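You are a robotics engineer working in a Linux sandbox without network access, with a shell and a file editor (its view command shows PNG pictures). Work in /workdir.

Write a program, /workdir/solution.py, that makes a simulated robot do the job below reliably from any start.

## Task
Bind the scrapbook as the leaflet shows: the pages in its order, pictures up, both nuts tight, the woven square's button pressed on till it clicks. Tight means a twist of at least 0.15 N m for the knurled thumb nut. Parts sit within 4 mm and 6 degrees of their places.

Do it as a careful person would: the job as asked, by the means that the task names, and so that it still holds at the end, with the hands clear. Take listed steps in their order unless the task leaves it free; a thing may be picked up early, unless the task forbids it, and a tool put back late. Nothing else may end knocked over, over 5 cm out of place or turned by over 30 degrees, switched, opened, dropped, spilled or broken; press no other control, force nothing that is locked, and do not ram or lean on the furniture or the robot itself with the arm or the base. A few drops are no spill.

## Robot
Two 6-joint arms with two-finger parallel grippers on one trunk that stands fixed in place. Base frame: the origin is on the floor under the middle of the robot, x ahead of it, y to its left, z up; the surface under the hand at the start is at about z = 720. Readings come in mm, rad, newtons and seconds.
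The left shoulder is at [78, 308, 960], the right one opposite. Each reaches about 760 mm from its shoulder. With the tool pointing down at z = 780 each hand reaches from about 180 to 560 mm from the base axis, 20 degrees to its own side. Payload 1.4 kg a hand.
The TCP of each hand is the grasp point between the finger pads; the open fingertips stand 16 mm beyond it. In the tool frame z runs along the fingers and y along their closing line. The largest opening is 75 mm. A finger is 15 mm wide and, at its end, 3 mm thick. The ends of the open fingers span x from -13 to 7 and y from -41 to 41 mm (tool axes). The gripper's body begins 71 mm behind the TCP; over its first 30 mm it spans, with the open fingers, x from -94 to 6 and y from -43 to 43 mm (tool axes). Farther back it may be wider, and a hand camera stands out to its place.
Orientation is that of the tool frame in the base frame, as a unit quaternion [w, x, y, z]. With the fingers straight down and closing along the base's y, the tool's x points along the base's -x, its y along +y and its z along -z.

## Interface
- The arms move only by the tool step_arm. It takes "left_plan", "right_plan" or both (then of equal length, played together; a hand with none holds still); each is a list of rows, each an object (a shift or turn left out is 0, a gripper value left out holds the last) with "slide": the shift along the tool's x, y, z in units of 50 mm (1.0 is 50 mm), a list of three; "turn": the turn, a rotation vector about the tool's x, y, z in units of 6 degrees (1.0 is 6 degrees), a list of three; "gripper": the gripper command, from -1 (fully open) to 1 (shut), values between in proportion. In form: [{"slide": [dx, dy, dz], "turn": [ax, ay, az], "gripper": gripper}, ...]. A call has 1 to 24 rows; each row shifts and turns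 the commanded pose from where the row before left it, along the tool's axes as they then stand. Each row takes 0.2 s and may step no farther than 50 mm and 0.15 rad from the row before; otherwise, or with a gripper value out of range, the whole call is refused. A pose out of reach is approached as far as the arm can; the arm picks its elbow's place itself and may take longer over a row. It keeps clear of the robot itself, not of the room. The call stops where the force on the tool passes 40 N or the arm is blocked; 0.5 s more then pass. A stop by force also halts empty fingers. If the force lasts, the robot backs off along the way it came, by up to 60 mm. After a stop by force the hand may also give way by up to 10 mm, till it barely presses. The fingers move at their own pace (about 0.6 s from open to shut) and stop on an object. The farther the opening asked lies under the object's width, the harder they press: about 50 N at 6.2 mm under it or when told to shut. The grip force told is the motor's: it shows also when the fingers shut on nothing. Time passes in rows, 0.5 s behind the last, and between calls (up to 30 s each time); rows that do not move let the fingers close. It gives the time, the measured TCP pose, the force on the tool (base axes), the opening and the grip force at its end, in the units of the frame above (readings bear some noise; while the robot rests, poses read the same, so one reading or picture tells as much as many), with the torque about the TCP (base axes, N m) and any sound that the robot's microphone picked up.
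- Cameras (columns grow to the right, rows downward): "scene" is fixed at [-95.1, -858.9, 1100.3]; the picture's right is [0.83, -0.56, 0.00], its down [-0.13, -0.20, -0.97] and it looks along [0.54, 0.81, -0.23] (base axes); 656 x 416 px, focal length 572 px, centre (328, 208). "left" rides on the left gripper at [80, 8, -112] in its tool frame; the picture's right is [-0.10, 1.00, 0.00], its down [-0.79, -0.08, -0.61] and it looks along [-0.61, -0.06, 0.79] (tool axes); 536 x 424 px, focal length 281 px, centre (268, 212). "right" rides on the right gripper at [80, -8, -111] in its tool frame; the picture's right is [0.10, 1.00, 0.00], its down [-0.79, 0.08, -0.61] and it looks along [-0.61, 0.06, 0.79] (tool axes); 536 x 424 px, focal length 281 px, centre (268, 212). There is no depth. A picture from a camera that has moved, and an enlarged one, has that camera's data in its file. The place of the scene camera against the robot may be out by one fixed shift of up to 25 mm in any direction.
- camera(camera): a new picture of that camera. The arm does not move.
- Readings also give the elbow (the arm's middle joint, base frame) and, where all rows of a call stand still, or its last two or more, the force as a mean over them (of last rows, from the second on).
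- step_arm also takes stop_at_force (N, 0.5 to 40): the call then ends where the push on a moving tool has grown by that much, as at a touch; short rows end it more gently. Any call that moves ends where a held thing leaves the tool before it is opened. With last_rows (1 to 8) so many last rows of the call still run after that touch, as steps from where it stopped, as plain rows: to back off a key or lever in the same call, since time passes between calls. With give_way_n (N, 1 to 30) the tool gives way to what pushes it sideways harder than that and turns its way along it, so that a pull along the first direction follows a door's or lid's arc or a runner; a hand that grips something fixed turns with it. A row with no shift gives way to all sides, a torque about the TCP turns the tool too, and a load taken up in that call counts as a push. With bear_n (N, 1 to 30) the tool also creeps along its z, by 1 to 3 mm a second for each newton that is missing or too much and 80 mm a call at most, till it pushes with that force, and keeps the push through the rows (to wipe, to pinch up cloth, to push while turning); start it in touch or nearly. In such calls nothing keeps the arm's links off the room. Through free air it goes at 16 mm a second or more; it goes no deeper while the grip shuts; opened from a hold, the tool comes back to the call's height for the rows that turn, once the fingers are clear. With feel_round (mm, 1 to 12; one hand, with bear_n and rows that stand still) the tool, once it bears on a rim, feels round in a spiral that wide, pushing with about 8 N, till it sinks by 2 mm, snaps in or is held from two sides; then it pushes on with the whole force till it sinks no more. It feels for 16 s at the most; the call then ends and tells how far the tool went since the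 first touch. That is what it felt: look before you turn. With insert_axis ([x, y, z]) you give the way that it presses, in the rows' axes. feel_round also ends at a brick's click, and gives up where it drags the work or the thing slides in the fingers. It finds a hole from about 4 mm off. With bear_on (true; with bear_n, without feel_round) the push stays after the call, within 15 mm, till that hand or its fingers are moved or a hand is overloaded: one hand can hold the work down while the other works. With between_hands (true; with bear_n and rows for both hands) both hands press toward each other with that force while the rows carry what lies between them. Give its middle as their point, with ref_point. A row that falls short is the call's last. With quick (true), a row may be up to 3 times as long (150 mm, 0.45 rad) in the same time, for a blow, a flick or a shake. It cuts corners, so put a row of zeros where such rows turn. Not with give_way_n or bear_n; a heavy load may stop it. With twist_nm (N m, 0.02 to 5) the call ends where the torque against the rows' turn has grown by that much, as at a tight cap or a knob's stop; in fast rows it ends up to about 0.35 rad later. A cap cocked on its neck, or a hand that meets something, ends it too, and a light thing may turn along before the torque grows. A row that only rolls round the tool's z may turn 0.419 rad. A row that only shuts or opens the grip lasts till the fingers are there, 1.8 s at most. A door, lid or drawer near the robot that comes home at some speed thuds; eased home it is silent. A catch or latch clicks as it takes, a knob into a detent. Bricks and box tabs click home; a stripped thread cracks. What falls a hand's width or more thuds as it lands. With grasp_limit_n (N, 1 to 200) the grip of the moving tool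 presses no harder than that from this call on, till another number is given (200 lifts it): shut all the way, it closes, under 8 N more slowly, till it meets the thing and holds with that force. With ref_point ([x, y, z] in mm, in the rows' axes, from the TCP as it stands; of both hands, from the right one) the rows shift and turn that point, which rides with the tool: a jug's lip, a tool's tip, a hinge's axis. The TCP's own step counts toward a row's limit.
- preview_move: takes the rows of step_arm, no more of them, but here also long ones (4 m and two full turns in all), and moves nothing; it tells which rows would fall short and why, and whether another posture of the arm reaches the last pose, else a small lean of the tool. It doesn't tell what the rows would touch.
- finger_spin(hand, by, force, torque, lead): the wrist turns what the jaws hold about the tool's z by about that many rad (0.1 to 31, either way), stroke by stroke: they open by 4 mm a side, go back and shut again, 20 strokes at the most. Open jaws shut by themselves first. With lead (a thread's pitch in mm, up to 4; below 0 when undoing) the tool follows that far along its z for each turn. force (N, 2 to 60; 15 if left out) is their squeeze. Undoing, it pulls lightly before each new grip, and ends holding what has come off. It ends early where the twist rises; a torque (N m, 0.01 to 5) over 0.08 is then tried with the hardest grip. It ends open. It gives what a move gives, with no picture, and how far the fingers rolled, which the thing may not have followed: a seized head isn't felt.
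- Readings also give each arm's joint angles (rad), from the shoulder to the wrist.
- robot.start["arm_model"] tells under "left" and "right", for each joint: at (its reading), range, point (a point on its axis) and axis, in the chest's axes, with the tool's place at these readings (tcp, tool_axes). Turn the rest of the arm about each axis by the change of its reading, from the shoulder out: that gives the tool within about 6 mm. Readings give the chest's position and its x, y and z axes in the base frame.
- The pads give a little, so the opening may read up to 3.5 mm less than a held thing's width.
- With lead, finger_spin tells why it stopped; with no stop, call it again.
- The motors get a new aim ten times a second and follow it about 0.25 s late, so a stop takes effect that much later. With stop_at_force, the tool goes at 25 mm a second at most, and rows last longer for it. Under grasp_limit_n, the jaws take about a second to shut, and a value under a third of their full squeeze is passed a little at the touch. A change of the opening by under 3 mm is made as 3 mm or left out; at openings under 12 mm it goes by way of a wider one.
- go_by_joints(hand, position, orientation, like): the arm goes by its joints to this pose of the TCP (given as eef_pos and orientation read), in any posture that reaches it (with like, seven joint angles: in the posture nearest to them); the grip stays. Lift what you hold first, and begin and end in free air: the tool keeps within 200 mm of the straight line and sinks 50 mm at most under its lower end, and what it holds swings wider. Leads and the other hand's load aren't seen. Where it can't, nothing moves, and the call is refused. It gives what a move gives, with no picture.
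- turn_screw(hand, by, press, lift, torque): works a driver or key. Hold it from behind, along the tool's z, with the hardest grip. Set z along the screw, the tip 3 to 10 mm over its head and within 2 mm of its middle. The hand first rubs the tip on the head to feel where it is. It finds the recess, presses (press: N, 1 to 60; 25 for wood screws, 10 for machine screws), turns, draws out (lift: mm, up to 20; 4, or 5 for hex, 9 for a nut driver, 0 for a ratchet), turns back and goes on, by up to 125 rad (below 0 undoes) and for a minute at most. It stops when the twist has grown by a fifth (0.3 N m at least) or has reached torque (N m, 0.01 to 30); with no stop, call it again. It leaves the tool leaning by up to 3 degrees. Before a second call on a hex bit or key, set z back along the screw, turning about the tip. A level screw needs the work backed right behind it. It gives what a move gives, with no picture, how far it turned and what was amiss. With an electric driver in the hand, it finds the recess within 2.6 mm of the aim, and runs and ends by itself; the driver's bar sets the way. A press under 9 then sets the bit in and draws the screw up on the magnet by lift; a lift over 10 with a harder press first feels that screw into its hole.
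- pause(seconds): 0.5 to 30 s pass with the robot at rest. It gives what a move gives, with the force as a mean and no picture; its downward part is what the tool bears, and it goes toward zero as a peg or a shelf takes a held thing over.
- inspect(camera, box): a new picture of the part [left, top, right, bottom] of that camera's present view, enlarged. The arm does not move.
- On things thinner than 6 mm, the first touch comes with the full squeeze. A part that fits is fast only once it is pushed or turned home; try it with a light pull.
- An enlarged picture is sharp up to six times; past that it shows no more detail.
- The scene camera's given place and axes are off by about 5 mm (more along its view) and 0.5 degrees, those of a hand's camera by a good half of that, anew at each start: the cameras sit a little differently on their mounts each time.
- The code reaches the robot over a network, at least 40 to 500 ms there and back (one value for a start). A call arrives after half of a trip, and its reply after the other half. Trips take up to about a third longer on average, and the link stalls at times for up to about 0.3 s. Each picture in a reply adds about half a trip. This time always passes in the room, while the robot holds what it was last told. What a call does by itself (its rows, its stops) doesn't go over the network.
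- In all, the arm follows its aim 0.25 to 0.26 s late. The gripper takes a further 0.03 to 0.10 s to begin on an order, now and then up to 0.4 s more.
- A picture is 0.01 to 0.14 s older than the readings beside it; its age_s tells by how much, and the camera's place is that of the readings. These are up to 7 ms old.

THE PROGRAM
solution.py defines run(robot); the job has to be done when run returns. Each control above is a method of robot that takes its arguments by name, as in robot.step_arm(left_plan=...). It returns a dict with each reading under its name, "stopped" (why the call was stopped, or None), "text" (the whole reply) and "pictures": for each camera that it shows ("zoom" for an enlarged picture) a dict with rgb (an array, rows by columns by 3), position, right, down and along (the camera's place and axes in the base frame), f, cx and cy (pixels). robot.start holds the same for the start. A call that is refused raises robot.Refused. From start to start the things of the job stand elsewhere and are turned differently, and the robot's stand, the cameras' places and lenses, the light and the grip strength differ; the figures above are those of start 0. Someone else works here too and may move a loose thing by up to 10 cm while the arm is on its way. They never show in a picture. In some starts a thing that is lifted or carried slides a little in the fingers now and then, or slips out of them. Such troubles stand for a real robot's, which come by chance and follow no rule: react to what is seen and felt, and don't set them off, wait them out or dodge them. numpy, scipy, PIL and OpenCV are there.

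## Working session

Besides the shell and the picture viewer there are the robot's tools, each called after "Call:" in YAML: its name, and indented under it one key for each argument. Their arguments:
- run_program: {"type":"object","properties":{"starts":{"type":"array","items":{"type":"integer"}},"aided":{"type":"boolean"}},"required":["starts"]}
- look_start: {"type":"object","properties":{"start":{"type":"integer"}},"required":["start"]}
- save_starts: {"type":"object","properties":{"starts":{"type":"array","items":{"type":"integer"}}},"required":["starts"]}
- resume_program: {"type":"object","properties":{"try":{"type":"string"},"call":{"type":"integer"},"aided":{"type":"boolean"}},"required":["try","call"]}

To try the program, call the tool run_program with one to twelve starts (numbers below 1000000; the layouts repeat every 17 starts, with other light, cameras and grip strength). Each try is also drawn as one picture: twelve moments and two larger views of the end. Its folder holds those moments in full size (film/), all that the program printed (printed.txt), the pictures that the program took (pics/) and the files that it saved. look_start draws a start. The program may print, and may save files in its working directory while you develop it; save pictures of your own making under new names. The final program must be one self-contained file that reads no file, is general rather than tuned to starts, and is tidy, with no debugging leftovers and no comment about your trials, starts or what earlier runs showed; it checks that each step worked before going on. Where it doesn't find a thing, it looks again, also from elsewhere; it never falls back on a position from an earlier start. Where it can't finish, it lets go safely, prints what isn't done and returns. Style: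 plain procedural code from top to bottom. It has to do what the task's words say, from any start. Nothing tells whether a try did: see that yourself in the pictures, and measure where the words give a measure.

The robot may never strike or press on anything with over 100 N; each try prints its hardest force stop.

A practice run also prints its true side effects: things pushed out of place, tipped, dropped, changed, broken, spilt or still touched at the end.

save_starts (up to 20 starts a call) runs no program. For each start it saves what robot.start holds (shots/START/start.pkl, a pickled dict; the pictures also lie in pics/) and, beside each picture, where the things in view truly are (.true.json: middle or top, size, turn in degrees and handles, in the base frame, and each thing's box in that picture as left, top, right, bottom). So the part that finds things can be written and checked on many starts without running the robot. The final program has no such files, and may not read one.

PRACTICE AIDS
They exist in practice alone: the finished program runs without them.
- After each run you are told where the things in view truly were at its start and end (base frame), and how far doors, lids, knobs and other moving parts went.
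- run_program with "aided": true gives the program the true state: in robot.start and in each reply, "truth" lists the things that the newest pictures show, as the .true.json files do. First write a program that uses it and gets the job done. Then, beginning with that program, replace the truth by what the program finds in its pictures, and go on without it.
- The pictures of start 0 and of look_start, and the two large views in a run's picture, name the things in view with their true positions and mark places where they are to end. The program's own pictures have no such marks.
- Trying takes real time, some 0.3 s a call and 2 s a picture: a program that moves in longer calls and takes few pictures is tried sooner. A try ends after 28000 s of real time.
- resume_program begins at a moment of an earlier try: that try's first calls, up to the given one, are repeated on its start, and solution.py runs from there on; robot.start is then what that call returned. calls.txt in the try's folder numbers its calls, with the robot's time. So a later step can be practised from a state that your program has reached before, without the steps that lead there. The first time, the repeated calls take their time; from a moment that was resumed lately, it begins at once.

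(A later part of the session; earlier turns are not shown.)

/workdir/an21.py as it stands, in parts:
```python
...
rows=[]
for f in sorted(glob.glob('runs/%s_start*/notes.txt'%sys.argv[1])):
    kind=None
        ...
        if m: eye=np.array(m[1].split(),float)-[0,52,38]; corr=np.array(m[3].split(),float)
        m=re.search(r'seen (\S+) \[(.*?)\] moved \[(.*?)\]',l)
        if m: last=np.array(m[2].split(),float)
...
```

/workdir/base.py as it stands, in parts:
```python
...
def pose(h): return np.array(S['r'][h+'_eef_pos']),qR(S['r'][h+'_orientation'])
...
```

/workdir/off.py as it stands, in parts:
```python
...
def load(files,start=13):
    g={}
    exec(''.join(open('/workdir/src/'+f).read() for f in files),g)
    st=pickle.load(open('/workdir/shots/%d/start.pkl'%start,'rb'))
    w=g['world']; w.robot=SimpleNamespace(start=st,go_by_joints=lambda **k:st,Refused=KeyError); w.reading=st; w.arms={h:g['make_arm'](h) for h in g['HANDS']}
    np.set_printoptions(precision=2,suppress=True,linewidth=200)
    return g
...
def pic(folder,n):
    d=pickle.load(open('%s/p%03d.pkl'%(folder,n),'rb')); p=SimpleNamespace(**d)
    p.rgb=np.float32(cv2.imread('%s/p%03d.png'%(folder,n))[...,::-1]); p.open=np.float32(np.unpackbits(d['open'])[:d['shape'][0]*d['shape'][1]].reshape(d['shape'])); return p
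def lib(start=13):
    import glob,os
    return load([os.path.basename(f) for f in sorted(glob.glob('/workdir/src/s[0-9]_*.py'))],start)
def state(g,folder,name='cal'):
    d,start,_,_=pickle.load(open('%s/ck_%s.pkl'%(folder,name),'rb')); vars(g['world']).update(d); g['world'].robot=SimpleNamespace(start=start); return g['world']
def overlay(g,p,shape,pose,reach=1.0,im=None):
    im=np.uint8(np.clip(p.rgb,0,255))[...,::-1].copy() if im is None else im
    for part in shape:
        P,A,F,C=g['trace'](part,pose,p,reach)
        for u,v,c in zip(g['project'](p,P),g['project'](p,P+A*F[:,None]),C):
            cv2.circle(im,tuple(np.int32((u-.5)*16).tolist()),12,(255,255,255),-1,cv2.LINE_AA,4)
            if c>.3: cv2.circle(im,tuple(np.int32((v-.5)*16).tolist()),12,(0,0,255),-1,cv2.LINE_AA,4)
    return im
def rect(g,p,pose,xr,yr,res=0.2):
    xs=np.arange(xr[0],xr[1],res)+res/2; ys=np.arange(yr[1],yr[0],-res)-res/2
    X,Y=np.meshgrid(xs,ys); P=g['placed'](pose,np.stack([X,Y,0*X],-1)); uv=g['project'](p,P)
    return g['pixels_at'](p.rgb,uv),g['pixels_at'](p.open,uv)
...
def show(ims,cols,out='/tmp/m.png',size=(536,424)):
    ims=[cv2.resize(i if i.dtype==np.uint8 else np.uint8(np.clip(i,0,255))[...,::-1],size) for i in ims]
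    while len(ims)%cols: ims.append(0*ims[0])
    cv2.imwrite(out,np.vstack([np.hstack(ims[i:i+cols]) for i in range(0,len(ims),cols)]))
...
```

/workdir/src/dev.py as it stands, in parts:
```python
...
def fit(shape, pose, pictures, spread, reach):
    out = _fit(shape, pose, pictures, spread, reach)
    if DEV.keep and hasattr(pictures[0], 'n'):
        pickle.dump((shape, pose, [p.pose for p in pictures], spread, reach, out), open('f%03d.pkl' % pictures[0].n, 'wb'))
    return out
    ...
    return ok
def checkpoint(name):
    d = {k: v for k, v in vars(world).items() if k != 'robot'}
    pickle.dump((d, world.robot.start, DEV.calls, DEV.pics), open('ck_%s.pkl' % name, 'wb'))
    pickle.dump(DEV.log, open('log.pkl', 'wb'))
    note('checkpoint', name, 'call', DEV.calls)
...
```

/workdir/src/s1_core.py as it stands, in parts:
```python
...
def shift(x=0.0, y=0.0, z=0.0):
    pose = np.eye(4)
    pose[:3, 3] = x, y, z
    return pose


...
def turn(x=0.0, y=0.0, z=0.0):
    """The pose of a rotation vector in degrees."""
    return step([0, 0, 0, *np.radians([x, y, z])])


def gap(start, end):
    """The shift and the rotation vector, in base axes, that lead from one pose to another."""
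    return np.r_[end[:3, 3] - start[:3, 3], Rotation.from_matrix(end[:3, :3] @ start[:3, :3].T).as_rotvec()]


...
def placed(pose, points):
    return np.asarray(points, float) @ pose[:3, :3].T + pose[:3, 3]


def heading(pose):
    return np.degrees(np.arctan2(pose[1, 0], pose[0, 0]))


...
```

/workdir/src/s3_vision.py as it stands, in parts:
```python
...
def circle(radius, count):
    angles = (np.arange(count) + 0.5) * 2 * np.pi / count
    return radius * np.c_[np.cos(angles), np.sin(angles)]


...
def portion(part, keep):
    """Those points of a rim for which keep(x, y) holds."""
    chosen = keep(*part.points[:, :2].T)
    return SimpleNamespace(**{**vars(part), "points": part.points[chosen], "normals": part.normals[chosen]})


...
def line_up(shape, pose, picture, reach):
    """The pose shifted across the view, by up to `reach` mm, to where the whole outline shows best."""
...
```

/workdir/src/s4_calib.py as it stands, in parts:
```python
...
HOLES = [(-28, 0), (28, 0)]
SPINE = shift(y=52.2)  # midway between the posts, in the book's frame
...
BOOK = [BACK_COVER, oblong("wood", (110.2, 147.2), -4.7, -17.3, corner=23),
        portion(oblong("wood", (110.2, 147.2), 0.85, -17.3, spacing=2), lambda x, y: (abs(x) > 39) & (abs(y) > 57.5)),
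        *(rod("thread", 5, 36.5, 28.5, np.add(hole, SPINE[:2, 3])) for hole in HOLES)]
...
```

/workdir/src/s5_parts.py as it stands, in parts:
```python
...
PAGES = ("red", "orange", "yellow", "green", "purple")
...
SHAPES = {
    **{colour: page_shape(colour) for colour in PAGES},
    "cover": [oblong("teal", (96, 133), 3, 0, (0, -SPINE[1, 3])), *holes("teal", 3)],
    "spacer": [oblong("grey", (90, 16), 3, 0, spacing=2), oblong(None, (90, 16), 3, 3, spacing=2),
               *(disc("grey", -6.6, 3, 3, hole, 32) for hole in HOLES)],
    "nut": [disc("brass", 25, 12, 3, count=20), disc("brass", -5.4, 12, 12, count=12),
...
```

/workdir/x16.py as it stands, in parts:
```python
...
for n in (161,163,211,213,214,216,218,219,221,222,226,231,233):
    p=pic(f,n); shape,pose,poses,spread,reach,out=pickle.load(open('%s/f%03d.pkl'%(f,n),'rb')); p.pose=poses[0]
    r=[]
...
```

```bash
cd /workdir && cat > an22.py <<'E'
import re,sys,glob,numpy as np,pickle
from off import *
g=lib(0)
ims=[]
for s in sys.argv[1:]:
    d='runs/032_start'+s; w=state(g,d,'00cal')
    ns=[int(m[1]) for m in re.finditer(r'p(\d+) watch',open(d+'/notes.txt').read())][:11]
    for n in ns[:12]:
        p=pic(d,n); shape,pose,poses,spread,reach,out=pickle.load(open('%s/f%03d.pkl'%(d,n),'rb')); p.pose=poses[0]
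        row=[]
        for h in g['HOLES']:
            tip=out[0]@g['SPINE']@g['shift'](*h,37.6)
            ray=tip[:3,3]-p.pose[:3,3]; ray/=np.linalg.norm(ray); u=np.cross(ray,[0,0,1]); u/=np.linalg.norm(u); v=np.cross(u,ray)
            F=np.eye(4); F[:3,:3]=np.c_[u,v,-ray]; F[:3,3]=tip[:3,3]
            im,_=rect(g,p,F,(-6.5,6.5),(-10,6),0.1); im=np.uint8(np.clip(im,0,255))[...,::-1].copy()
            for q in g['placed'](np.linalg.inv(F)@tip,np.c_[g['circle'](2.5,16),np.zeros(16)]):
                cv2.circle(im,(int((q[0]+6.5)*10),int((6-q[1])*10)),1,(255,0,255),-1)
            row.append(im)
        im=np.hstack(row); cv2.putText(im,'%s %d'%(s,n),(3,12),0,.4,(255,255,255),1); ims.append(im)
    while len(ims)%6: ims.append(0*ims[0])
show(ims,6,size=(260,160))
E
python3 an22.py 104 106 112 113
```

```text
(no output)
```

View /tmp/m.png

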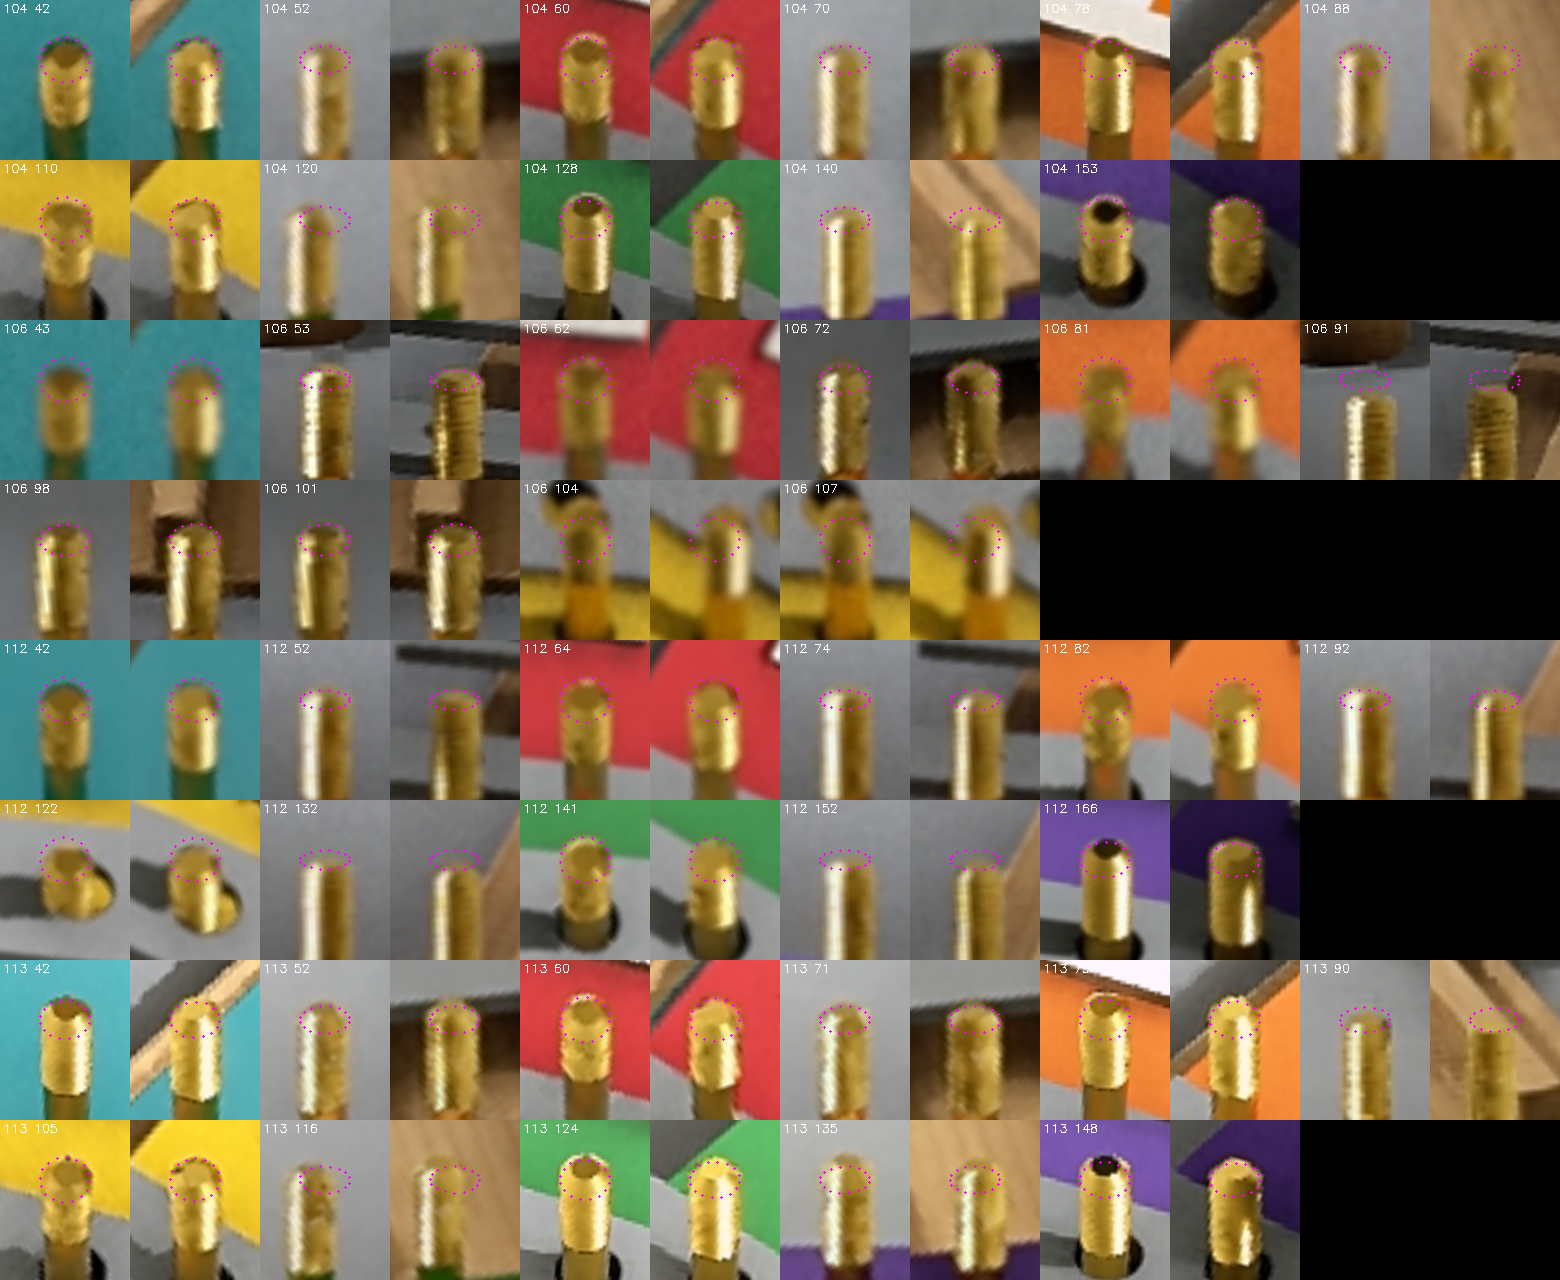

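```bash
cd /workdir && cat > an23.py <<'E'
import sys
from off import *
g=lib(0); ims=[]
for a in sys.argv[1:]:
    s,n=a.split(':'); f='runs/032_start'+s; n=int(n)
    p=pic(f,n); shape,pose,poses,spread,reach,out=pickle.load(open('%s/f%03d.pkl'%(f,n),'rb')); p.pose=poses[0]
    im=overlay(g,p,shape,out[0]); cv2.putText(im,a,(5,15),0,.5,(0,255,255),1); ims.append(im)
show(ims,2,size=(804,636))
E
python3 an23.py 106:91 104:120 112:152 113:116
```

```text
(no output)
```

View /tmp/m.png

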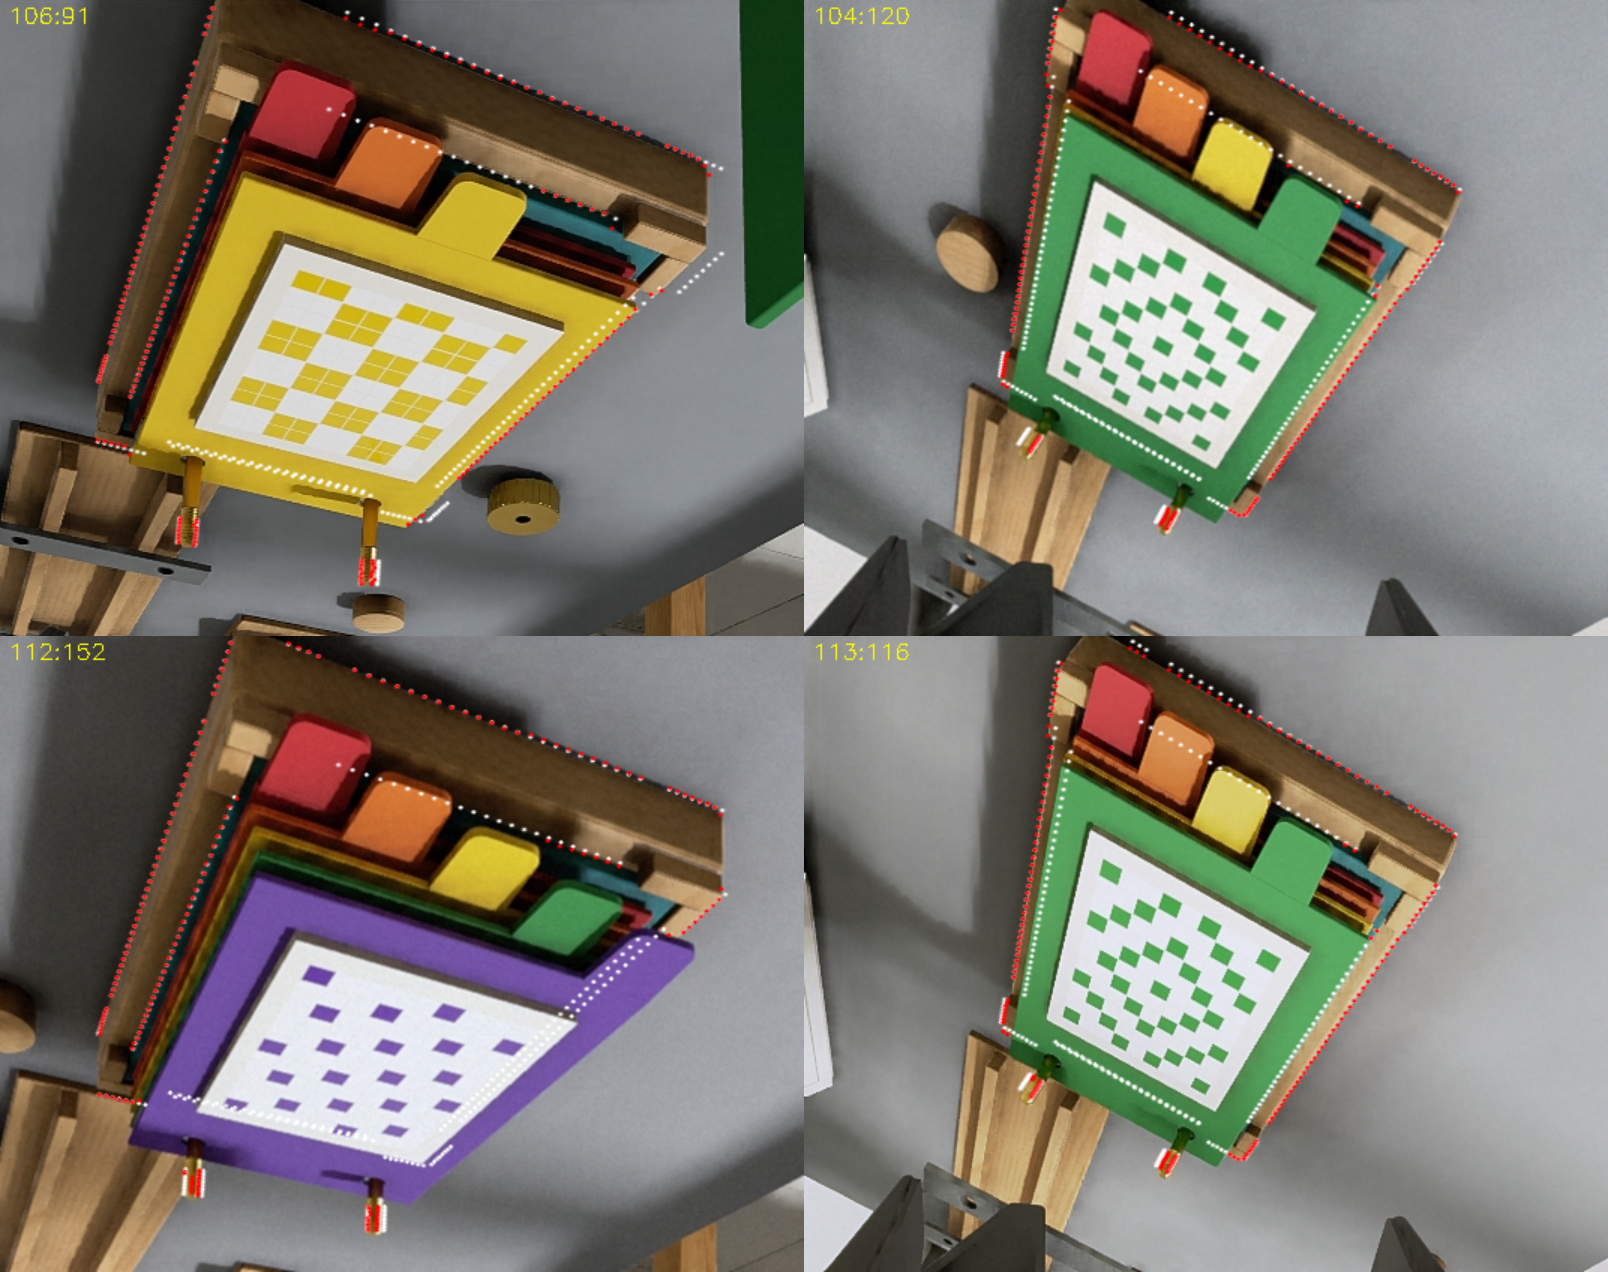

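```bash
cd /workdir && cp -r src src_bak_0350 && cat > an24.py <<'E'
import re,sys,glob,numpy as np,pickle
from off import *
from numpy.linalg import inv,norm
g=lib(0); globals().update({k:g[k] for k in 'placed shift gap portion fit SHAPES BOOK SPINE HOLES PAGES heading turn line_up'.split()})
def along(eye,pose,h):
    ray=pose[:3,3]-eye; return shift(*ray*(h-pose[2,3])/ray[2])@pose
def unseen(eye,points,stack):
    spots=points+np.linspace(0.005,0.3,40)[:,None,None]*(eye-points)
    return ((np.abs(spots[...,0])<45)&(np.abs(spots[...,1])<62.5)&(spots[...,2]<stack)).any(0)
ims=[]; R=[]
for s in sys.argv[1:]:
    d='runs/032_start'+s; w=state(g,d,'00cal'); stack=1.6; top=[]; kind=None
    for l in open(d+'/notes.txt'):
        n=int(re.search(r'p(\d+)',l)[1])
        if '----' in l: kind=l.split()[-1]; first=True
        if ' laid ' in l: laid=n
        if 'checkpoint' in l and kind in PAGES+('spacer',):
            top=[]
            if kind in PAGES:
                shape,pose,poses,spread,reach,out=pickle.load(open('%s/f%03d.pkl'%(d,laid),'rb'))
                P=inv(w.book)@along(poses[0][:3,3],out[0],w.book[2,3]+stack); P=shift(*P[:3,3])@turn(z=heading(P))
                top=[SimpleNamespace(**{**vars(p),'points':placed(P,p.points)}) for p in SHAPES[kind][:3]]
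            stack+=1.85 if kind in PAGES else 3
        m=re.search(r'seen (\S+) \[(.*?)\] moved',l)
        if m: lastn=n
        if ' dip ' in l and kind=='spacer':
            shape,pose,poses,spread,reach,out=pickle.load(open('%s/f%03d.pkl'%(d,lastn),'rb'))
            raw=inv(old)@out[0]; a=(inv(w.book@SPINE)@out[0])[:3,3]; b=(inv(w.book@SPINE)@new@raw)[:3,3]
            R.append((a[2]<35,*a,*b))
        if ' watch ' in l and kind=='spacer' and first:
            first=False
            p=pic(d,n); shape,pose,poses,spread,reach,out=pickle.load(open('%s/f%03d.pkl'%(d,n),'rb')); p.pose=poses[0]
            old=w.book@inv(out[0]); eye=placed(inv(w.book),p.pose[:3,3])
            sh=[portion(q,lambda x,y:~unseen(eye,q.points,stack)) for q in BOOK[:3]]+top
            sh=[q for q in sh if len(q.points)]
            seen,share=fit(sh,w.book,[p],(2,2,2,.6,.6,.6),4); new=w.book@inv(seen)
            print(s,n,'%.2f'%share,gap(w.book,out[0])[:3],gap(w.book,seen)*[1,1,1,57,57,57])
            row=[]
            for h in HOLES:
                tip=seen@SPINE@shift(*h,37.6)
                ray=tip[:3,3]-p.pose[:3,3]; ray/=np.linalg.norm(ray); u=np.cross(ray,[0,0,1]); u/=np.linalg.norm(u); v=np.cross(u,ray)
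                F=np.eye(4); F[:3,:3]=np.c_[u,v,-ray]; F[:3,3]=tip[:3,3]
                im,_=rect(g,p,F,(-6.5,6.5),(-10,6),0.1); im=np.uint8(np.clip(im,0,255))[...,::-1].copy()
                for q in placed(np.linalg.inv(F)@tip,np.c_[g['circle'](2.5,16),np.zeros(16)]):
                    cv2.circle(im,(int((q[0]+6.5)*10),int((6-q[1])*10)),1,(255,0,255),-1)
                row.append(im)
            im=np.hstack(row); cv2.putText(im,'%s %d'%(s,n),(3,12),0,.4,(255,255,255),1); ims.append(im)
R=np.array(R); ok=R[:,0]>0
print('success xy old',R[ok,1:3].mean(0),R[ok,1:3].std(0),'new',R[ok,4:6].mean(0),R[ok,4:6].std(0))
print('contact z old',R[~ok,3].mean(),R[~ok,3].std(),'new',R[~ok,6].mean(),R[~ok,6].std())
show(ims,6,size=(260,160))
E
python3 an24.py 102 103 104 105 106 107 108 112 113 116 117 | tail -22
```

```text
112 52 0.76 [-1.05 -1.27  1.13] [-1.28 -0.65 -0.25 -0.6   0.19 -0.16]
112 74 0.79 [-0.88 -1.49  1.24] [-1.16 -0.77 -0.13 -0.71  0.04 -0.13]
112 92 0.81 [-0.95 -1.31  1.12] [-1.24  0.13 -0.74 -0.51  0.12 -0.15]
112 132 0.84 [-0.33 -1.44  2.16] [-0.98  0.35 -0.97 -0.59 -0.2  -0.13]
112 152 0.84 [-0.67 -1.28  2.43] [-1.4   0.44 -0.95 -0.44  0.14 -0.1 ]
113 52 0.68 [-1.61  2.24 -0.21] [-1.77  1.43  0.1  -0.68 -0.3   0.14]
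113 71 0.76 [-1.94  2.08  0.39] [-2.02  1.93  0.09 -0.89 -0.56  0.17]
113 90 0.84 [-2.35 -0.37  3.83] [-1.7   3.11 -0.65 -0.53 -0.44  0.24]
113 116 0.75 [-1.61  1.47  0.31] [-2.01  2.03 -0.31 -1.06 -0.37  0.3 ]
113 135 0.77 [-1.92  2.48 -0.88] [-1.62  1.05 -0.29 -0.88  0.16  0.14]
116 54 0.70 [-0.13 -0.56 -0.07] [ 0.35  0.42 -0.31 -0.25  1.25 -0.13]
116 76 0.73 [-0.27 -1.23  0.57] [-0.18 -1.53  0.   -0.65  0.25 -0.22]
116 95 0.70 [-0.06 -0.89  0.27] [ 0.06 -1.17 -0.38 -0.66  0.35 -0.26]
116 120 0.68 [ 0.13 -1.04  0.28] [ 0.16 -0.19 -0.34 -0.64 -0.25 -0.31]
116 141 0.84 [-0.52 -1.79  1.81] [-1.02  0.69 -0.79 -0.49 -0.26 -0.14]
117 52 0.65 [-1.27  1.72  0.38] [-1.14  0.51  1.02 -0.88  0.25  0.31]
117 70 0.66 [-1.62  1.33  0.61] [-1.11  0.32  1.24 -1.04  0.47  0.46]
117 89 0.73 [-1.84  1.55  0.87] [-1.48  0.75  1.03 -0.68  0.19  0.33]
117 111 0.70 [-1.85  1.51  0.45] [-1.41  1.76  0.5  -0.59  0.54  0.15]
117 145 0.74 [-1.71  1.7   0.6 ] [-1.65  2.31  0.4  -0.54 -0.41  0.14]
success xy old [-0.45  0.76] [0.7  0.89] new [-0.49 -0.15] [0.88 1.4 ]
contact z old 37.43327632358643 0.57386101060855 new 38.94198266206933 0.8201108533216325
```

View /tmp/m.png

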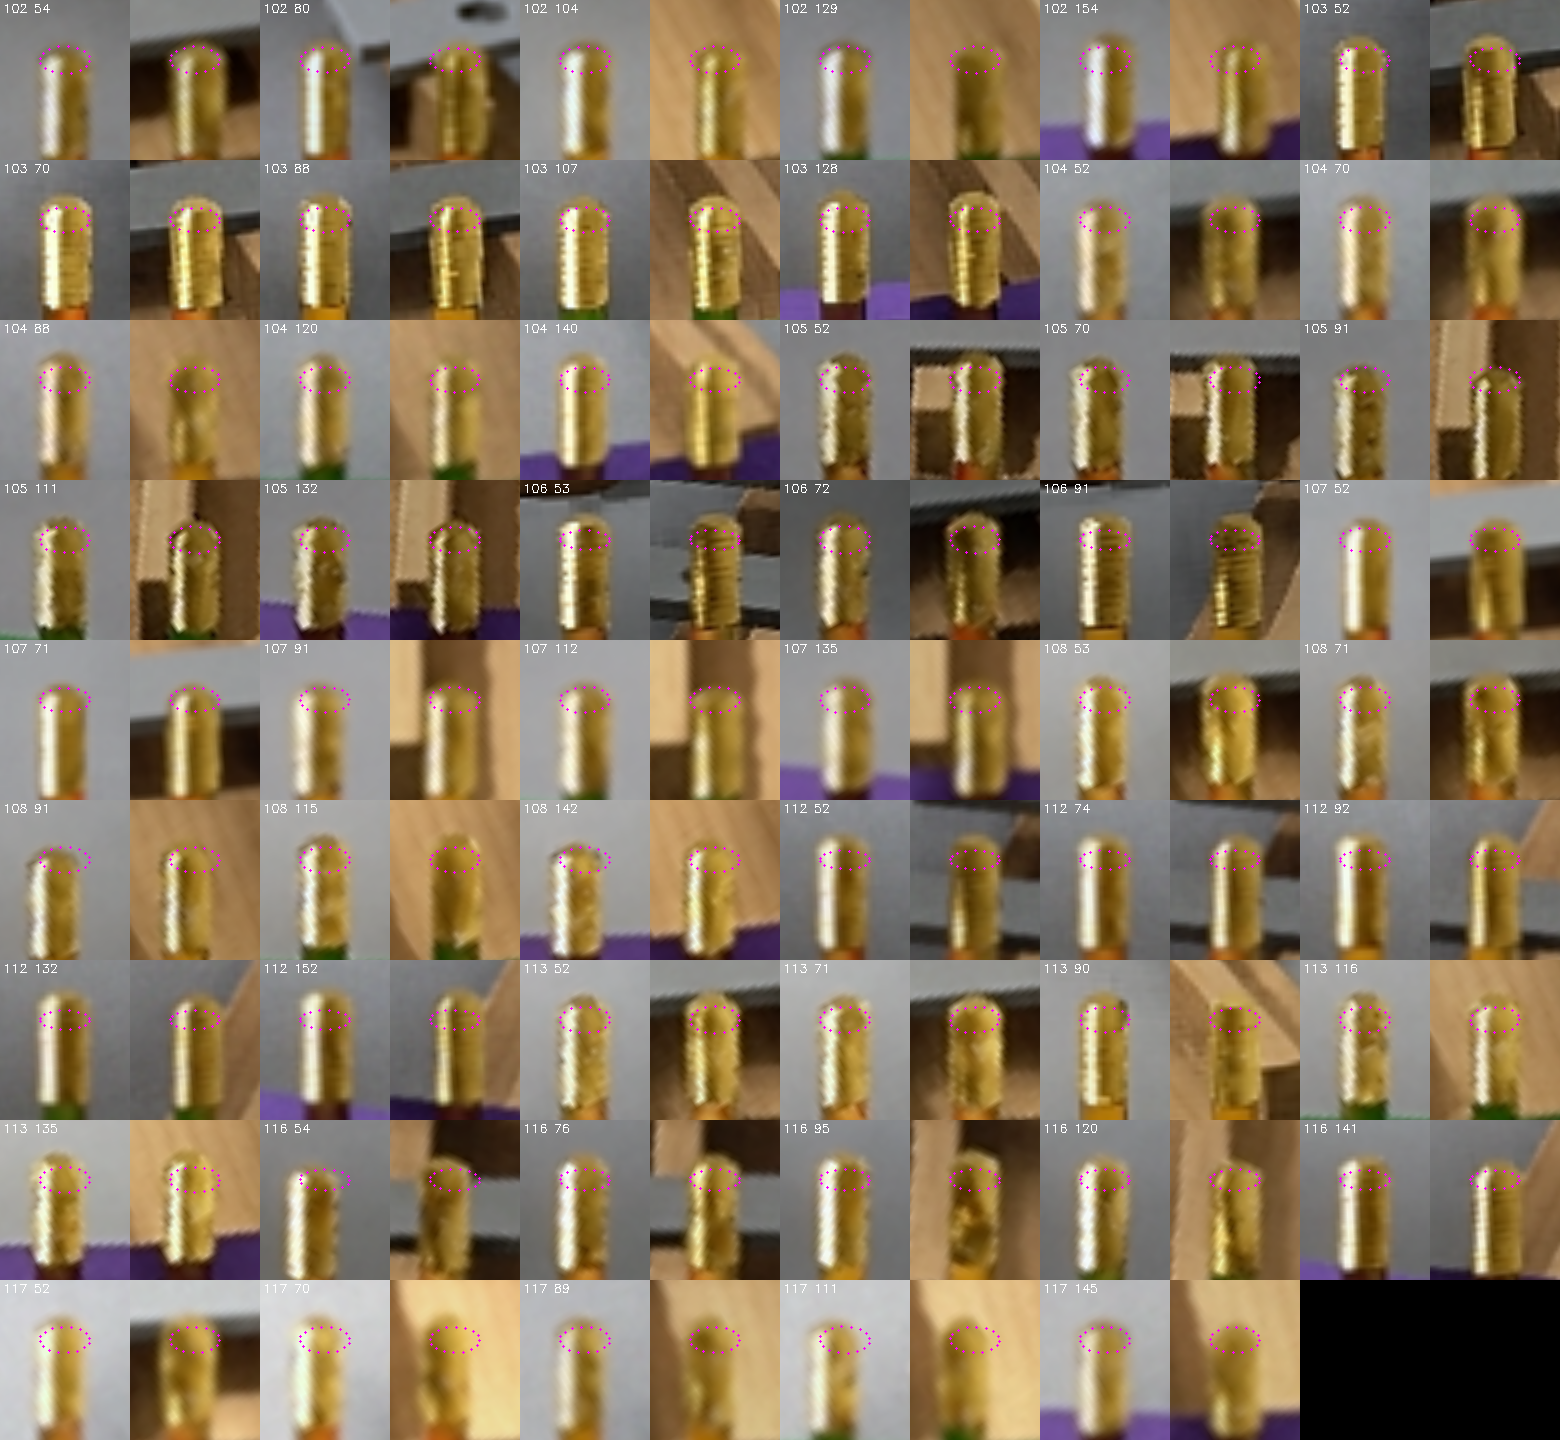

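```bash
cd /workdir && cat > an25.py <<'E'
import re,sys,glob,numpy as np,pickle,collections
from off import *
from numpy.linalg import inv,norm
g=lib(0); globals().update({k:g[k] for k in 'placed shift gap portion fit SHAPES BOOK SPINE HOLES PAGES heading turn line_up'.split()})
def along(eye,pose,h):
    ray=pose[:3,3]-eye; return shift(*ray*(h-pose[2,3])/ray[2])@pose
def unseen(eye,points,stack):
    spots=points+np.linspace(0.005,0.3,40)[:,None,None]*(eye-points)
    return ((np.abs(spots[...,0])<45)&(np.abs(spots[...,1])<62.5)&(spots[...,2]<stack)).any(0)
R=collections.defaultdict(list); L=collections.defaultdict(list)
for s in '102 103 104 105 106 107 108 112 113 116 117'.split():
    d='runs/032_start'+s; w=state(g,d,'00cal'); stack=1.6; top=[]; kind=None
    for l in open(d+'/notes.txt'):
        n=int(re.search(r'p(\d+)',l)[1])
        if '----' in l: kind=l.split()[-1]; first=True; Z=collections.defaultdict(list)
        if ' laid ' in l: laid=n
        if 'checkpoint' in l and kind in PAGES+('spacer',):
            if kind in PAGES:
                shape,pose,poses,spread,reach,out=pickle.load(open('%s/f%03d.pkl'%(d,laid),'rb'))
                L[kind].append(gap(np.eye(4),inv(w.book@SPINE)@out[0])*[1,1,1,57,57,57])
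                P=inv(w.book)@along(poses[0][:3,3],out[0],w.book[2,3]+stack)
                mk=lambda P:[SimpleNamespace(**{**vars(p),'points':placed(P,p.points)}) for p in SHAPES[kind][:3]]
                tops={'level':mk(shift(*P[:3,3])@turn(z=heading(P))),'slid':mk(P),'raw':mk(inv(w.book)@out[0]),'none':[]}
            stack+=1.85 if kind in PAGES else 3
        m=re.search(r'seen (\S+) \[(.*?)\] moved',l)
        if m: lastn=n
        if ' dip ' in l and kind=='spacer':
            shape,pose,poses,spread,reach,out=pickle.load(open('%s/f%03d.pkl'%(d,lastn),'rb'))
            raw=inv(C['old'])@out[0]; ok=(inv(w.book@SPINE)@out[0])[2,3]<34
            for k,c in C.items():
                b=(inv(w.book@SPINE)@c@raw)[:3,3]; e=placed(inv(w.book@SPINE)@c,p.pose[:3,3])-[0,0,38]
                if not ok: Z[k].append(b[2])
                else: R[k].append((*b[:2],np.median(Z[k]) if Z[k] else np.nan,*(e[:2]/e[2])))
        if ' watch ' in l and kind=='spacer' and first:
            first=False
            p=pic(d,n); shape,pose,poses,spread,reach,out=pickle.load(open('%s/f%03d.pkl'%(d,n),'rb')); p.pose=poses[0]
            C={'old':w.book@inv(out[0])}; eye=placed(inv(w.book),p.pose[:3,3])
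            jig=[q for q in [portion(q,lambda x,y:~unseen(eye,q.points,stack)) for q in BOOK[:3]] if len(q.points)]
            for k,top in tops.items():
                for nm,sh,spr in (('',jig+top,(2,2,2,.6,.6,.6)),('+posts',jig+top+BOOK[3:],(2,2,2,.6,.6,.6)),(' alone',top,(2,2,2,.6,.6,.6)),(' stiff',jig+top,(.2,.2,.2,.05,.05,.1))):
                    if not sh: continue
                    st=w.book if nm!=' stiff' else line_up(sh,w.book,p,4)
                    C[k+nm]=w.book@inv(fit(sh,st,[p],spr,4 if nm!=' stiff' else 2)[0])
for k,v in L.items(): print(k,np.mean(v,0),np.std(v,0))
for k,r in R.items():
    r=np.array(r); c=~np.isnan(r[:,2]); res=r[c,:2]-r[c,3:]*(r[c,2:3]-np.mean(r[c,2]))
    print('%-12s'%k,'xy',r[:,:2].mean(0),r[:,:2].std(0),'z %.1f %.2f'%(r[c,2].mean(),r[c,2].std()),'multi',r[c,:2].std(0),'ray-corrected',res.mean(0),res.std(0))
E
python3 an25.py
```

```text
red [ 0.29  0.59  1.76 -0.05 -0.2   0.41] [0.36 0.56 0.7  0.45 0.15 0.31]
orange [-0.03  0.51  6.66 -0.25 -0.11  0.75] [0.45 0.6  0.64 0.51 0.21 0.41]
yellow [-0.12  0.36 11.19  0.08 -0.04  0.38] [0.46 1.02 0.75 0.61 0.45 0.22]
green [-0.28 -0.22 15.71 -0.1   0.02 -0.38] [0.44 0.63 0.45 0.46 0.38 0.55]
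purple [ 0.07 -0.06 20.71  0.02  0.44  0.31] [0.51 0.91 0.53 0.3  0.4  0.34]
old          xy [-0.48  0.77] [0.7 0.9] z 37.5 0.68 multi [0.67 0.92] ray-corrected [-0.52  0.61] [0.68 1.01]
level        xy [-0.52 -0.05] [0.81 1.18] z 39.0 0.68 multi [0.65 1.02] ray-corrected [-0.71 -0.34] [0.72 1.31]
level+posts  xy [-0.48 -0.03] [0.79 1.16] z 39.0 0.69 multi [0.63 1.02] ray-corrected [-0.66 -0.31] [0.7  1.33]
level alone  xy [-0.52 -0.25] [0.79 1.25] z 39.2 0.75 multi [0.61 1.17] ray-corrected [-0.79 -0.61] [0.68 1.29]
level stiff  xy [-0.66  0.64] [0.73 0.88] z 37.8 0.62 multi [0.58 0.85] ray-corrected [-0.83  0.4 ] [0.61 1.12]
slid         xy [-0.49 -0.16] [0.8  1.24] z 39.2 0.69 multi [0.59 1.06] ray-corrected [-0.7 -0.6] [0.67 1.37]
slid+posts   xy [-0.46 -0.14] [0.79 1.24] z 39.1 0.66 multi [0.6  1.07] ray-corrected [-0.65 -0.56] [0.67 1.35]
slid alone   xy [-0.52 -0.24] [0.82 1.38] z 39.2 0.73 multi [0.63 1.29] ray-corrected [-0.81 -0.56] [0.7  1.34]
slid stiff   xy [-0.65  0.73] [0.72 0.9 ] z 38.0 0.69 multi [0.55 0.85] ray-corrected [-0.78  0.52] [0.6 1.2]
raw          xy [-0.46 -0.27] [0.83 1.28] z 39.2 0.93 multi [0.62 1.23] ray-corrected [-0.77 -0.63] [0.75 1.98]
raw+posts    xy [-0.41 -0.24] [0.81 1.27] z 39.1 0.93 multi [0.56 1.23] ray-corrected [-0.69 -0.63] [0.69 1.97]
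raw alone    xy [-0.45 -0.3 ] [0.79 1.27] z 39.1 1.03 multi [0.61 1.27] ray-corrected [-0.86 -0.54] [0.75 1.99]
raw stiff    xy [-0.6   0.61] [0.72 0.9 ] z 37.8 0.77 multi [0.52 0.93] ray-corrected [-0.8   0.38] [0.61 1.58]
none         xy [-0.47  0.69] [0.73 0.93] z 37.7 0.71 multi [0.61 0.99] ray-corrected [-0.45  0.39] [0.53 1.03]
none+posts   xy [-0.5   0.72] [0.71 0.89] z 37.7 0.61 multi [0.69 0.94] ray-corrected [-0.46  0.44] [0.63 0.94]
none stiff   xy [-0.69  0.6 ] [0.7  0.86] z 37.7 0.60 multi [0.55 0.88] ray-corrected [-0.79  0.38] [0.58 1.08]
```

```bash
cd /workdir && cat > an26.py <<'E'
import re,sys,glob,numpy as np
np.set_printoptions(precision=1,suppress=True,linewidth=200,sign=' ',floatmode='fixed')
for f in sorted(glob.glob('runs/%s_start*/notes.txt'%sys.argv[1])):
    kind=None; out=[]
    for l in list(open(f))+['---- end']:
        if '----' in l:
            if len(out)>=int(sys.argv[3]) and kind in sys.argv[2].split(','): print(f[9:17],kind); print('\n'.join(out[:20]))
            kind=l.split()[-1]; out=[]
        m=re.search(r'seen (\S+) \[(.*?)\] moved \[(.*?)\]',l)
        if m: last=np.array(m[2].split(),float); mv=np.array(m[3].split(),float)
        m=re.search(r'dip (\d+) \[(.*?)\] \[(.*?)\] \[(.*?)\]',l)
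        if m: a,b,c=(np.array(m[i].split(),float) for i in (2,3,4)); out.append('  %2s aside %s cmd %s -> %s yaw %.1f (lead %.1f) moved %s F %s'%(m[1],a,a+b[:2],last[:3],last[5],b[2],mv,c))
E
python3 an26.py 032 spacer 13
```

```text
start104 spacer
   0 aside [ 0.0  0.0] cmd [ 0.0  0.0] -> [ 0.8 -0.6 37.2] yaw 0.1 (lead 0.0) moved [ 0.3 -0.8  0.7] F [ 0.6 -0.2  5.9]
   1 aside [ 0.0  0.0] cmd [-0.6  0.5] -> [-0.4  0.0 37.0] yaw -0.2 (lead -0.1) moved [ 0.3  0.6 -0.5] F [ 1.8 -1.6  5.1]
   2 aside [ 0.0  0.0] cmd [-0.4  0.5] -> [-0.5 -0.3 37.1] yaw -0.2 (lead -0.0) moved [-0.0 -0.2  0.7] F [-4.1  2.9  3.7]
   3 aside [ 0.5  0.3] cmd [ 0.3  1.0] -> [ 0.7 -1.1 37.2] yaw -0.4 (lead 0.1) moved [-0.6 -0.6 -0.3] F [ 3.8 -2.7  4.5]
   4 aside [-0.2  0.6] cmd [-0.5  2.0] -> [-0.5 -0.3 37.3] yaw -0.6 (lead 0.2) moved [ 0.3  0.1  0.4] F [ 0.3  0.1  5.3]
   5 aside [-0.6  0.0] cmd [-0.7  1.8] -> [-0.2 -0.8 37.3] yaw 0.0 (lead 0.5) moved [ 0.2 -0.1  0.0] F [ 0.1 -0.4  3.7]
   6 aside [-0.2 -0.6] cmd [-0.5  1.6] -> [-0.2 -1.1 37.2] yaw -0.1 (lead 0.5) moved [-0.1 -0.1 -0.2] F [-0.4  1.0  3.7]
   7 aside [ 0.5 -0.3] cmd [ 0.2  2.1] -> [ 0.1 -0.5 37.1] yaw 0.1 (lead 0.6) moved [ 0.2  0.1  0.1] F [-0.7  0.8  4.7]
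   8 aside [ 1.1 -0.5] cmd [ 1.0  2.0] -> [-0.3 -0.8 37.1] yaw -0.3 (lead 0.5) moved [-0.6 -0.7 -0.4] F [-0.2  0.9  4.2]
   9 aside [ 0.3 -1.2] cmd [ 0.9  1.5] -> [-0.4 -0.6 37.2] yaw -0.3 (lead 0.7) moved [ 0.5  0.5  0.2] F [ 0.6 -0.4  4.2]
  10 aside [-0.8 -0.9] cmd [ 0.2  1.4] -> [-0.6 -0.4 37.0] yaw 0.1 (lead 0.9) moved [ 0.1  0.4 -0.3] F [ 1.3 -1.0  3.2]
  11 aside [-1.2  0.0] cmd [-0.3  2.1] -> [-0.5 -1.2 37.0] yaw -0.3 (lead 0.8) moved [-0.2 -0.4  0.0] F [ 0.5 -0.7  3.3]
  12 aside [-0.8  0.9] cmd [-0.2  3.6] -> [-2.1  0.3 37.2] yaw -0.3 (lead 1.0) moved [-0.2 -0.1  0.2] F [-0.7  0.4  3.2]
  13 aside [ 0.3  1.2] cmd [ 1.5  4.1] -> [-1.1  2.4 27.8] yaw 0.2 (lead 1.1) moved [ 0.7  0.3 -0.1] F [-2.7  2.9  1.3]
start112 spacer
   0 aside [ 0.0  0.0] cmd [ 0.0  0.0] -> [  0.7   0.6  36.9] yaw -0.1 (lead 0.0) moved [ 0.5  0.3  0.5] F [ 0.3 -0.4  3.9]
   1 aside [ 0.0  0.0] cmd [-0.6 -0.5] -> [-1.3  0.5 37.0] yaw 0.1 (lead 0.1) moved [-0.2  0.2  0.2] F [ 0.9 -0.8  3.9]
   2 aside [ 0.0  0.0] cmd [ 0.1 -0.7] -> [-0.3 -1.6 37.7] yaw -0.2 (lead 0.0) moved [ 0.1 -0.3  0.3] F [ 0.2 -0.8  4.0]
   3 aside [ 0.5  0.3] cmd [ 0.7  0.5] -> [-0.1  0.6 37.1] yaw -0.1 (lead 0.1) moved [-0.0  0.3 -0.1] F [ 0.7 -0.8  3.3]
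   4 aside [-0.2  0.6] cmd [ 0.3  0.6] -> [-0.6 -0.3 38.0] yaw -0.3 (lead 0.2) moved [-0.2 -0.2  0.1] F [ 0.3 -1.3  4.9]
   5 aside [-0.6  0.0] cmd [ 0.1  0.5] -> [-1.5 -0.5 38.0] yaw 0.0 (lead 0.3) moved [ 0.2  0.1  0.0] F [ 0.6 -1.0  3.3]
   6 aside [-0.2 -0.6] cmd [ 1.0  0.1] -> [-1.6 -0.8 37.9] yaw -0.1 (lead 0.3) moved [-0.4 -0.0 -0.0] F [-1.3  0.5  5.1]
   7 aside [ 0.5 -0.3] cmd [ 2.4  0.5] -> [-0.6 -0.7 37.9] yaw -0.3 (lead 0.3) moved [ 0.1 -0.2 -0.1] F [ 0.3 -1.1  4.5]
   8 aside [ 1.1 -0.5] cmd [ 3.5  0.4] -> [ 0.7 -2.3 37.6] yaw -0.2 (lead 0.5) moved [-0.0  0.1 -0.0] F [ 0.6  0.1  4.5]
   9 aside [ 0.3 -1.2] cmd [ 2.9  0.7] -> [ 0.3 -1.1 37.5] yaw -0.1 (lead 0.6) moved [ 0.4  0.2  0.1] F [-0.3 -0.5  5.4]
  10 aside [-0.8 -0.9] cmd [ 1.9  0.9] -> [-1.8 -1.0 37.8] yaw -0.3 (lead 0.6) moved [-0.1 -0.0 -0.3] F [-0.2  0.3  3.8]
  11 aside [-1.2  0.0] cmd [ 2.0  1.9] -> [-1.2 -0.0 37.5] yaw -0.0 (lead 0.8) moved [-0.1 -0.1 -0.0] F [-0.6  0.8  3.8]
  12 aside [-0.8  0.9] cmd [ 2.4  2.8] -> [-2.2 -0.1 37.8] yaw 0.2 (lead 0.8) moved [-0.1  0.3  0.1] F [-0.4  1.5  2.9]
  13 aside [ 0.3  1.2] cmd [ 4.2  3.5] -> [-0.3  0.3 37.6] yaw 0.2 (lead 0.7) moved [-0.1 -0.4  0.1] F [-0.2 -0.1  3.3]
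  14 aside [ 1.1  0.5] cmd [ 5.3  3.3] -> [  0.6   0.9  37.3] yaw -0.1 (lead 0.6) moved [ 0.0 -0.2  0.4] F [-0.8  2.4  3.2]
   0 aside [ 0.0  0.0] cmd [ 0.0  0.0] -> [-5.1 -2.9 38.1] yaw 0.2 (lead 0.0) moved [ 0.3  0.2  1.2] F [ 0.6  0.2  3.6]
   1 aside [ 0.0  0.0] cmd [ 4.1  2.3] -> [-2.6 -1.0 38.1] yaw -0.3 (lead -0.1) moved [-0.7 -0.1  0.2] F [-0.8  0.5  3.3]
   2 aside [ 0.0  0.0] cmd [ 5.4  2.8] -> [-0.5 -1.4 37.9] yaw -0.1 (lead 0.1) moved [ 0.4  0.5  0.1] F [-0.3  0.5  4.5]
   3 aside [ 0.5  0.3] cmd [ 6.2  3.8] -> [  0.1   0.8  37.4] yaw 0.1 (lead 0.1) moved [ 0.1 -0.2 -0.1] F [-0.9  2.2  3.0]
   4 aside [-0.2  0.6] cmd [ 5.6  3.8] -> [-1.7  1.1 30.6] yaw 0.4 (lead 0.0) moved [ 0.7  0.3  0.4] F [ 1.2  1.1  1.5]
start117 spacer
   0 aside [ 0.0  0.0] cmd [ 0.0  0.0] -> [-1.8  1.1 37.6] yaw -0.1 (lead 0.0) moved [-0.3 -0.6  0.9] F [-0.4  1.0  3.4]
   1 aside [ 0.0  0.0] cmd [ 1.4 -0.8] -> [ 1.0 -1.6 37.6] yaw -0.0 (lead 0.1) moved [-0.1 -0.1  0.3] F [-0.2  0.3  6.0]
   2 aside [ 0.0  0.0] cmd [ 0.9 -0.1] -> [-0.2 -0.3 37.4] yaw -0.0 (lead 0.1) moved [ 0.6  0.2 -0.3] F [ 0.9  0.3  5.6]
   3 aside [ 0.5  0.3] cmd [ 1.5  0.4] -> [-0.1 -0.8 37.4] yaw 0.1 (lead 0.1) moved [-0.3 -0.4  0.0] F [-0.4 -0.1  4.0]
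   4 aside [-0.2  0.6] cmd [ 1.1  1.2] -> [ 0.1 -1.2 37.6] yaw -0.3 (lead 0.1) moved [-0.1 -0.5  0.1] F [-0.2 -0.4  4.1]
   5 aside [-0.6  0.0] cmd [ 0.6  1.5] -> [-0.4 -0.7 37.5] yaw -0.2 (lead 0.3) moved [ 0.4  0.0 -0.2] F [-0.1  0.1  3.7]
   6 aside [-0.2 -0.6] cmd [ 0.9  1.3] -> [ 0.1 -0.7 37.5] yaw -0.1 (lead 0.4) moved [ 0.0  0.2 -0.0] F [ 0.8 -0.8  3.3]
   7 aside [ 0.5 -0.3] cmd [ 1.4  1.5] -> [-0.8 -0.4 37.5] yaw -0.2 (lead 0.4) moved [-0.4 -0.7 -0.1] F [-1.0  0.5  4.5]
   8 aside [ 1.1 -0.5] cmd [ 2.6  1.4] -> [ 1.2 -1.1 37.6] yaw -0.1 (lead 0.5) moved [-0.2  0.1  0.3] F [ 0.8 -1.1  5.4]
   9 aside [ 0.3 -1.2] cmd [ 1.8  1.0] -> [ 1.4 -1.5 37.7] yaw 0.1 (lead 0.6) moved [ 0.3  0.2  0.1] F [ 1.8  0.1  4.2]
  10 aside [-0.8 -0.9] cmd [ 0.2  1.4] -> [-0.7 -0.1 37.6] yaw 0.1 (lead 0.5) moved [ 0.4  0.4  0.1] F [ 1.2 -1.0  3.1]
  11 aside [-1.2  0.0] cmd [-0.3  1.9] -> [-1.2 -0.6 37.5] yaw 0.1 (lead 0.5) moved [-0.0 -0.4 -0.2] F [-0.7 -0.1  3.0]
  12 aside [-0.8  0.9] cmd [ 0.2  3.2] -> [-0.6 -0.4 37.4] yaw -0.1 (lead 0.4) moved [-0.2 -0.7 -0.2] F [ 1.3 -0.6  3.4]
  13 aside [ 0.3  1.2] cmd [ 1.1  4.1] -> [-0.1  0.9 34.5] yaw 0.1 (lead 0.5) moved [-0.0  0.5 -0.7] F [ 1.7  0.4  0.2]
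```

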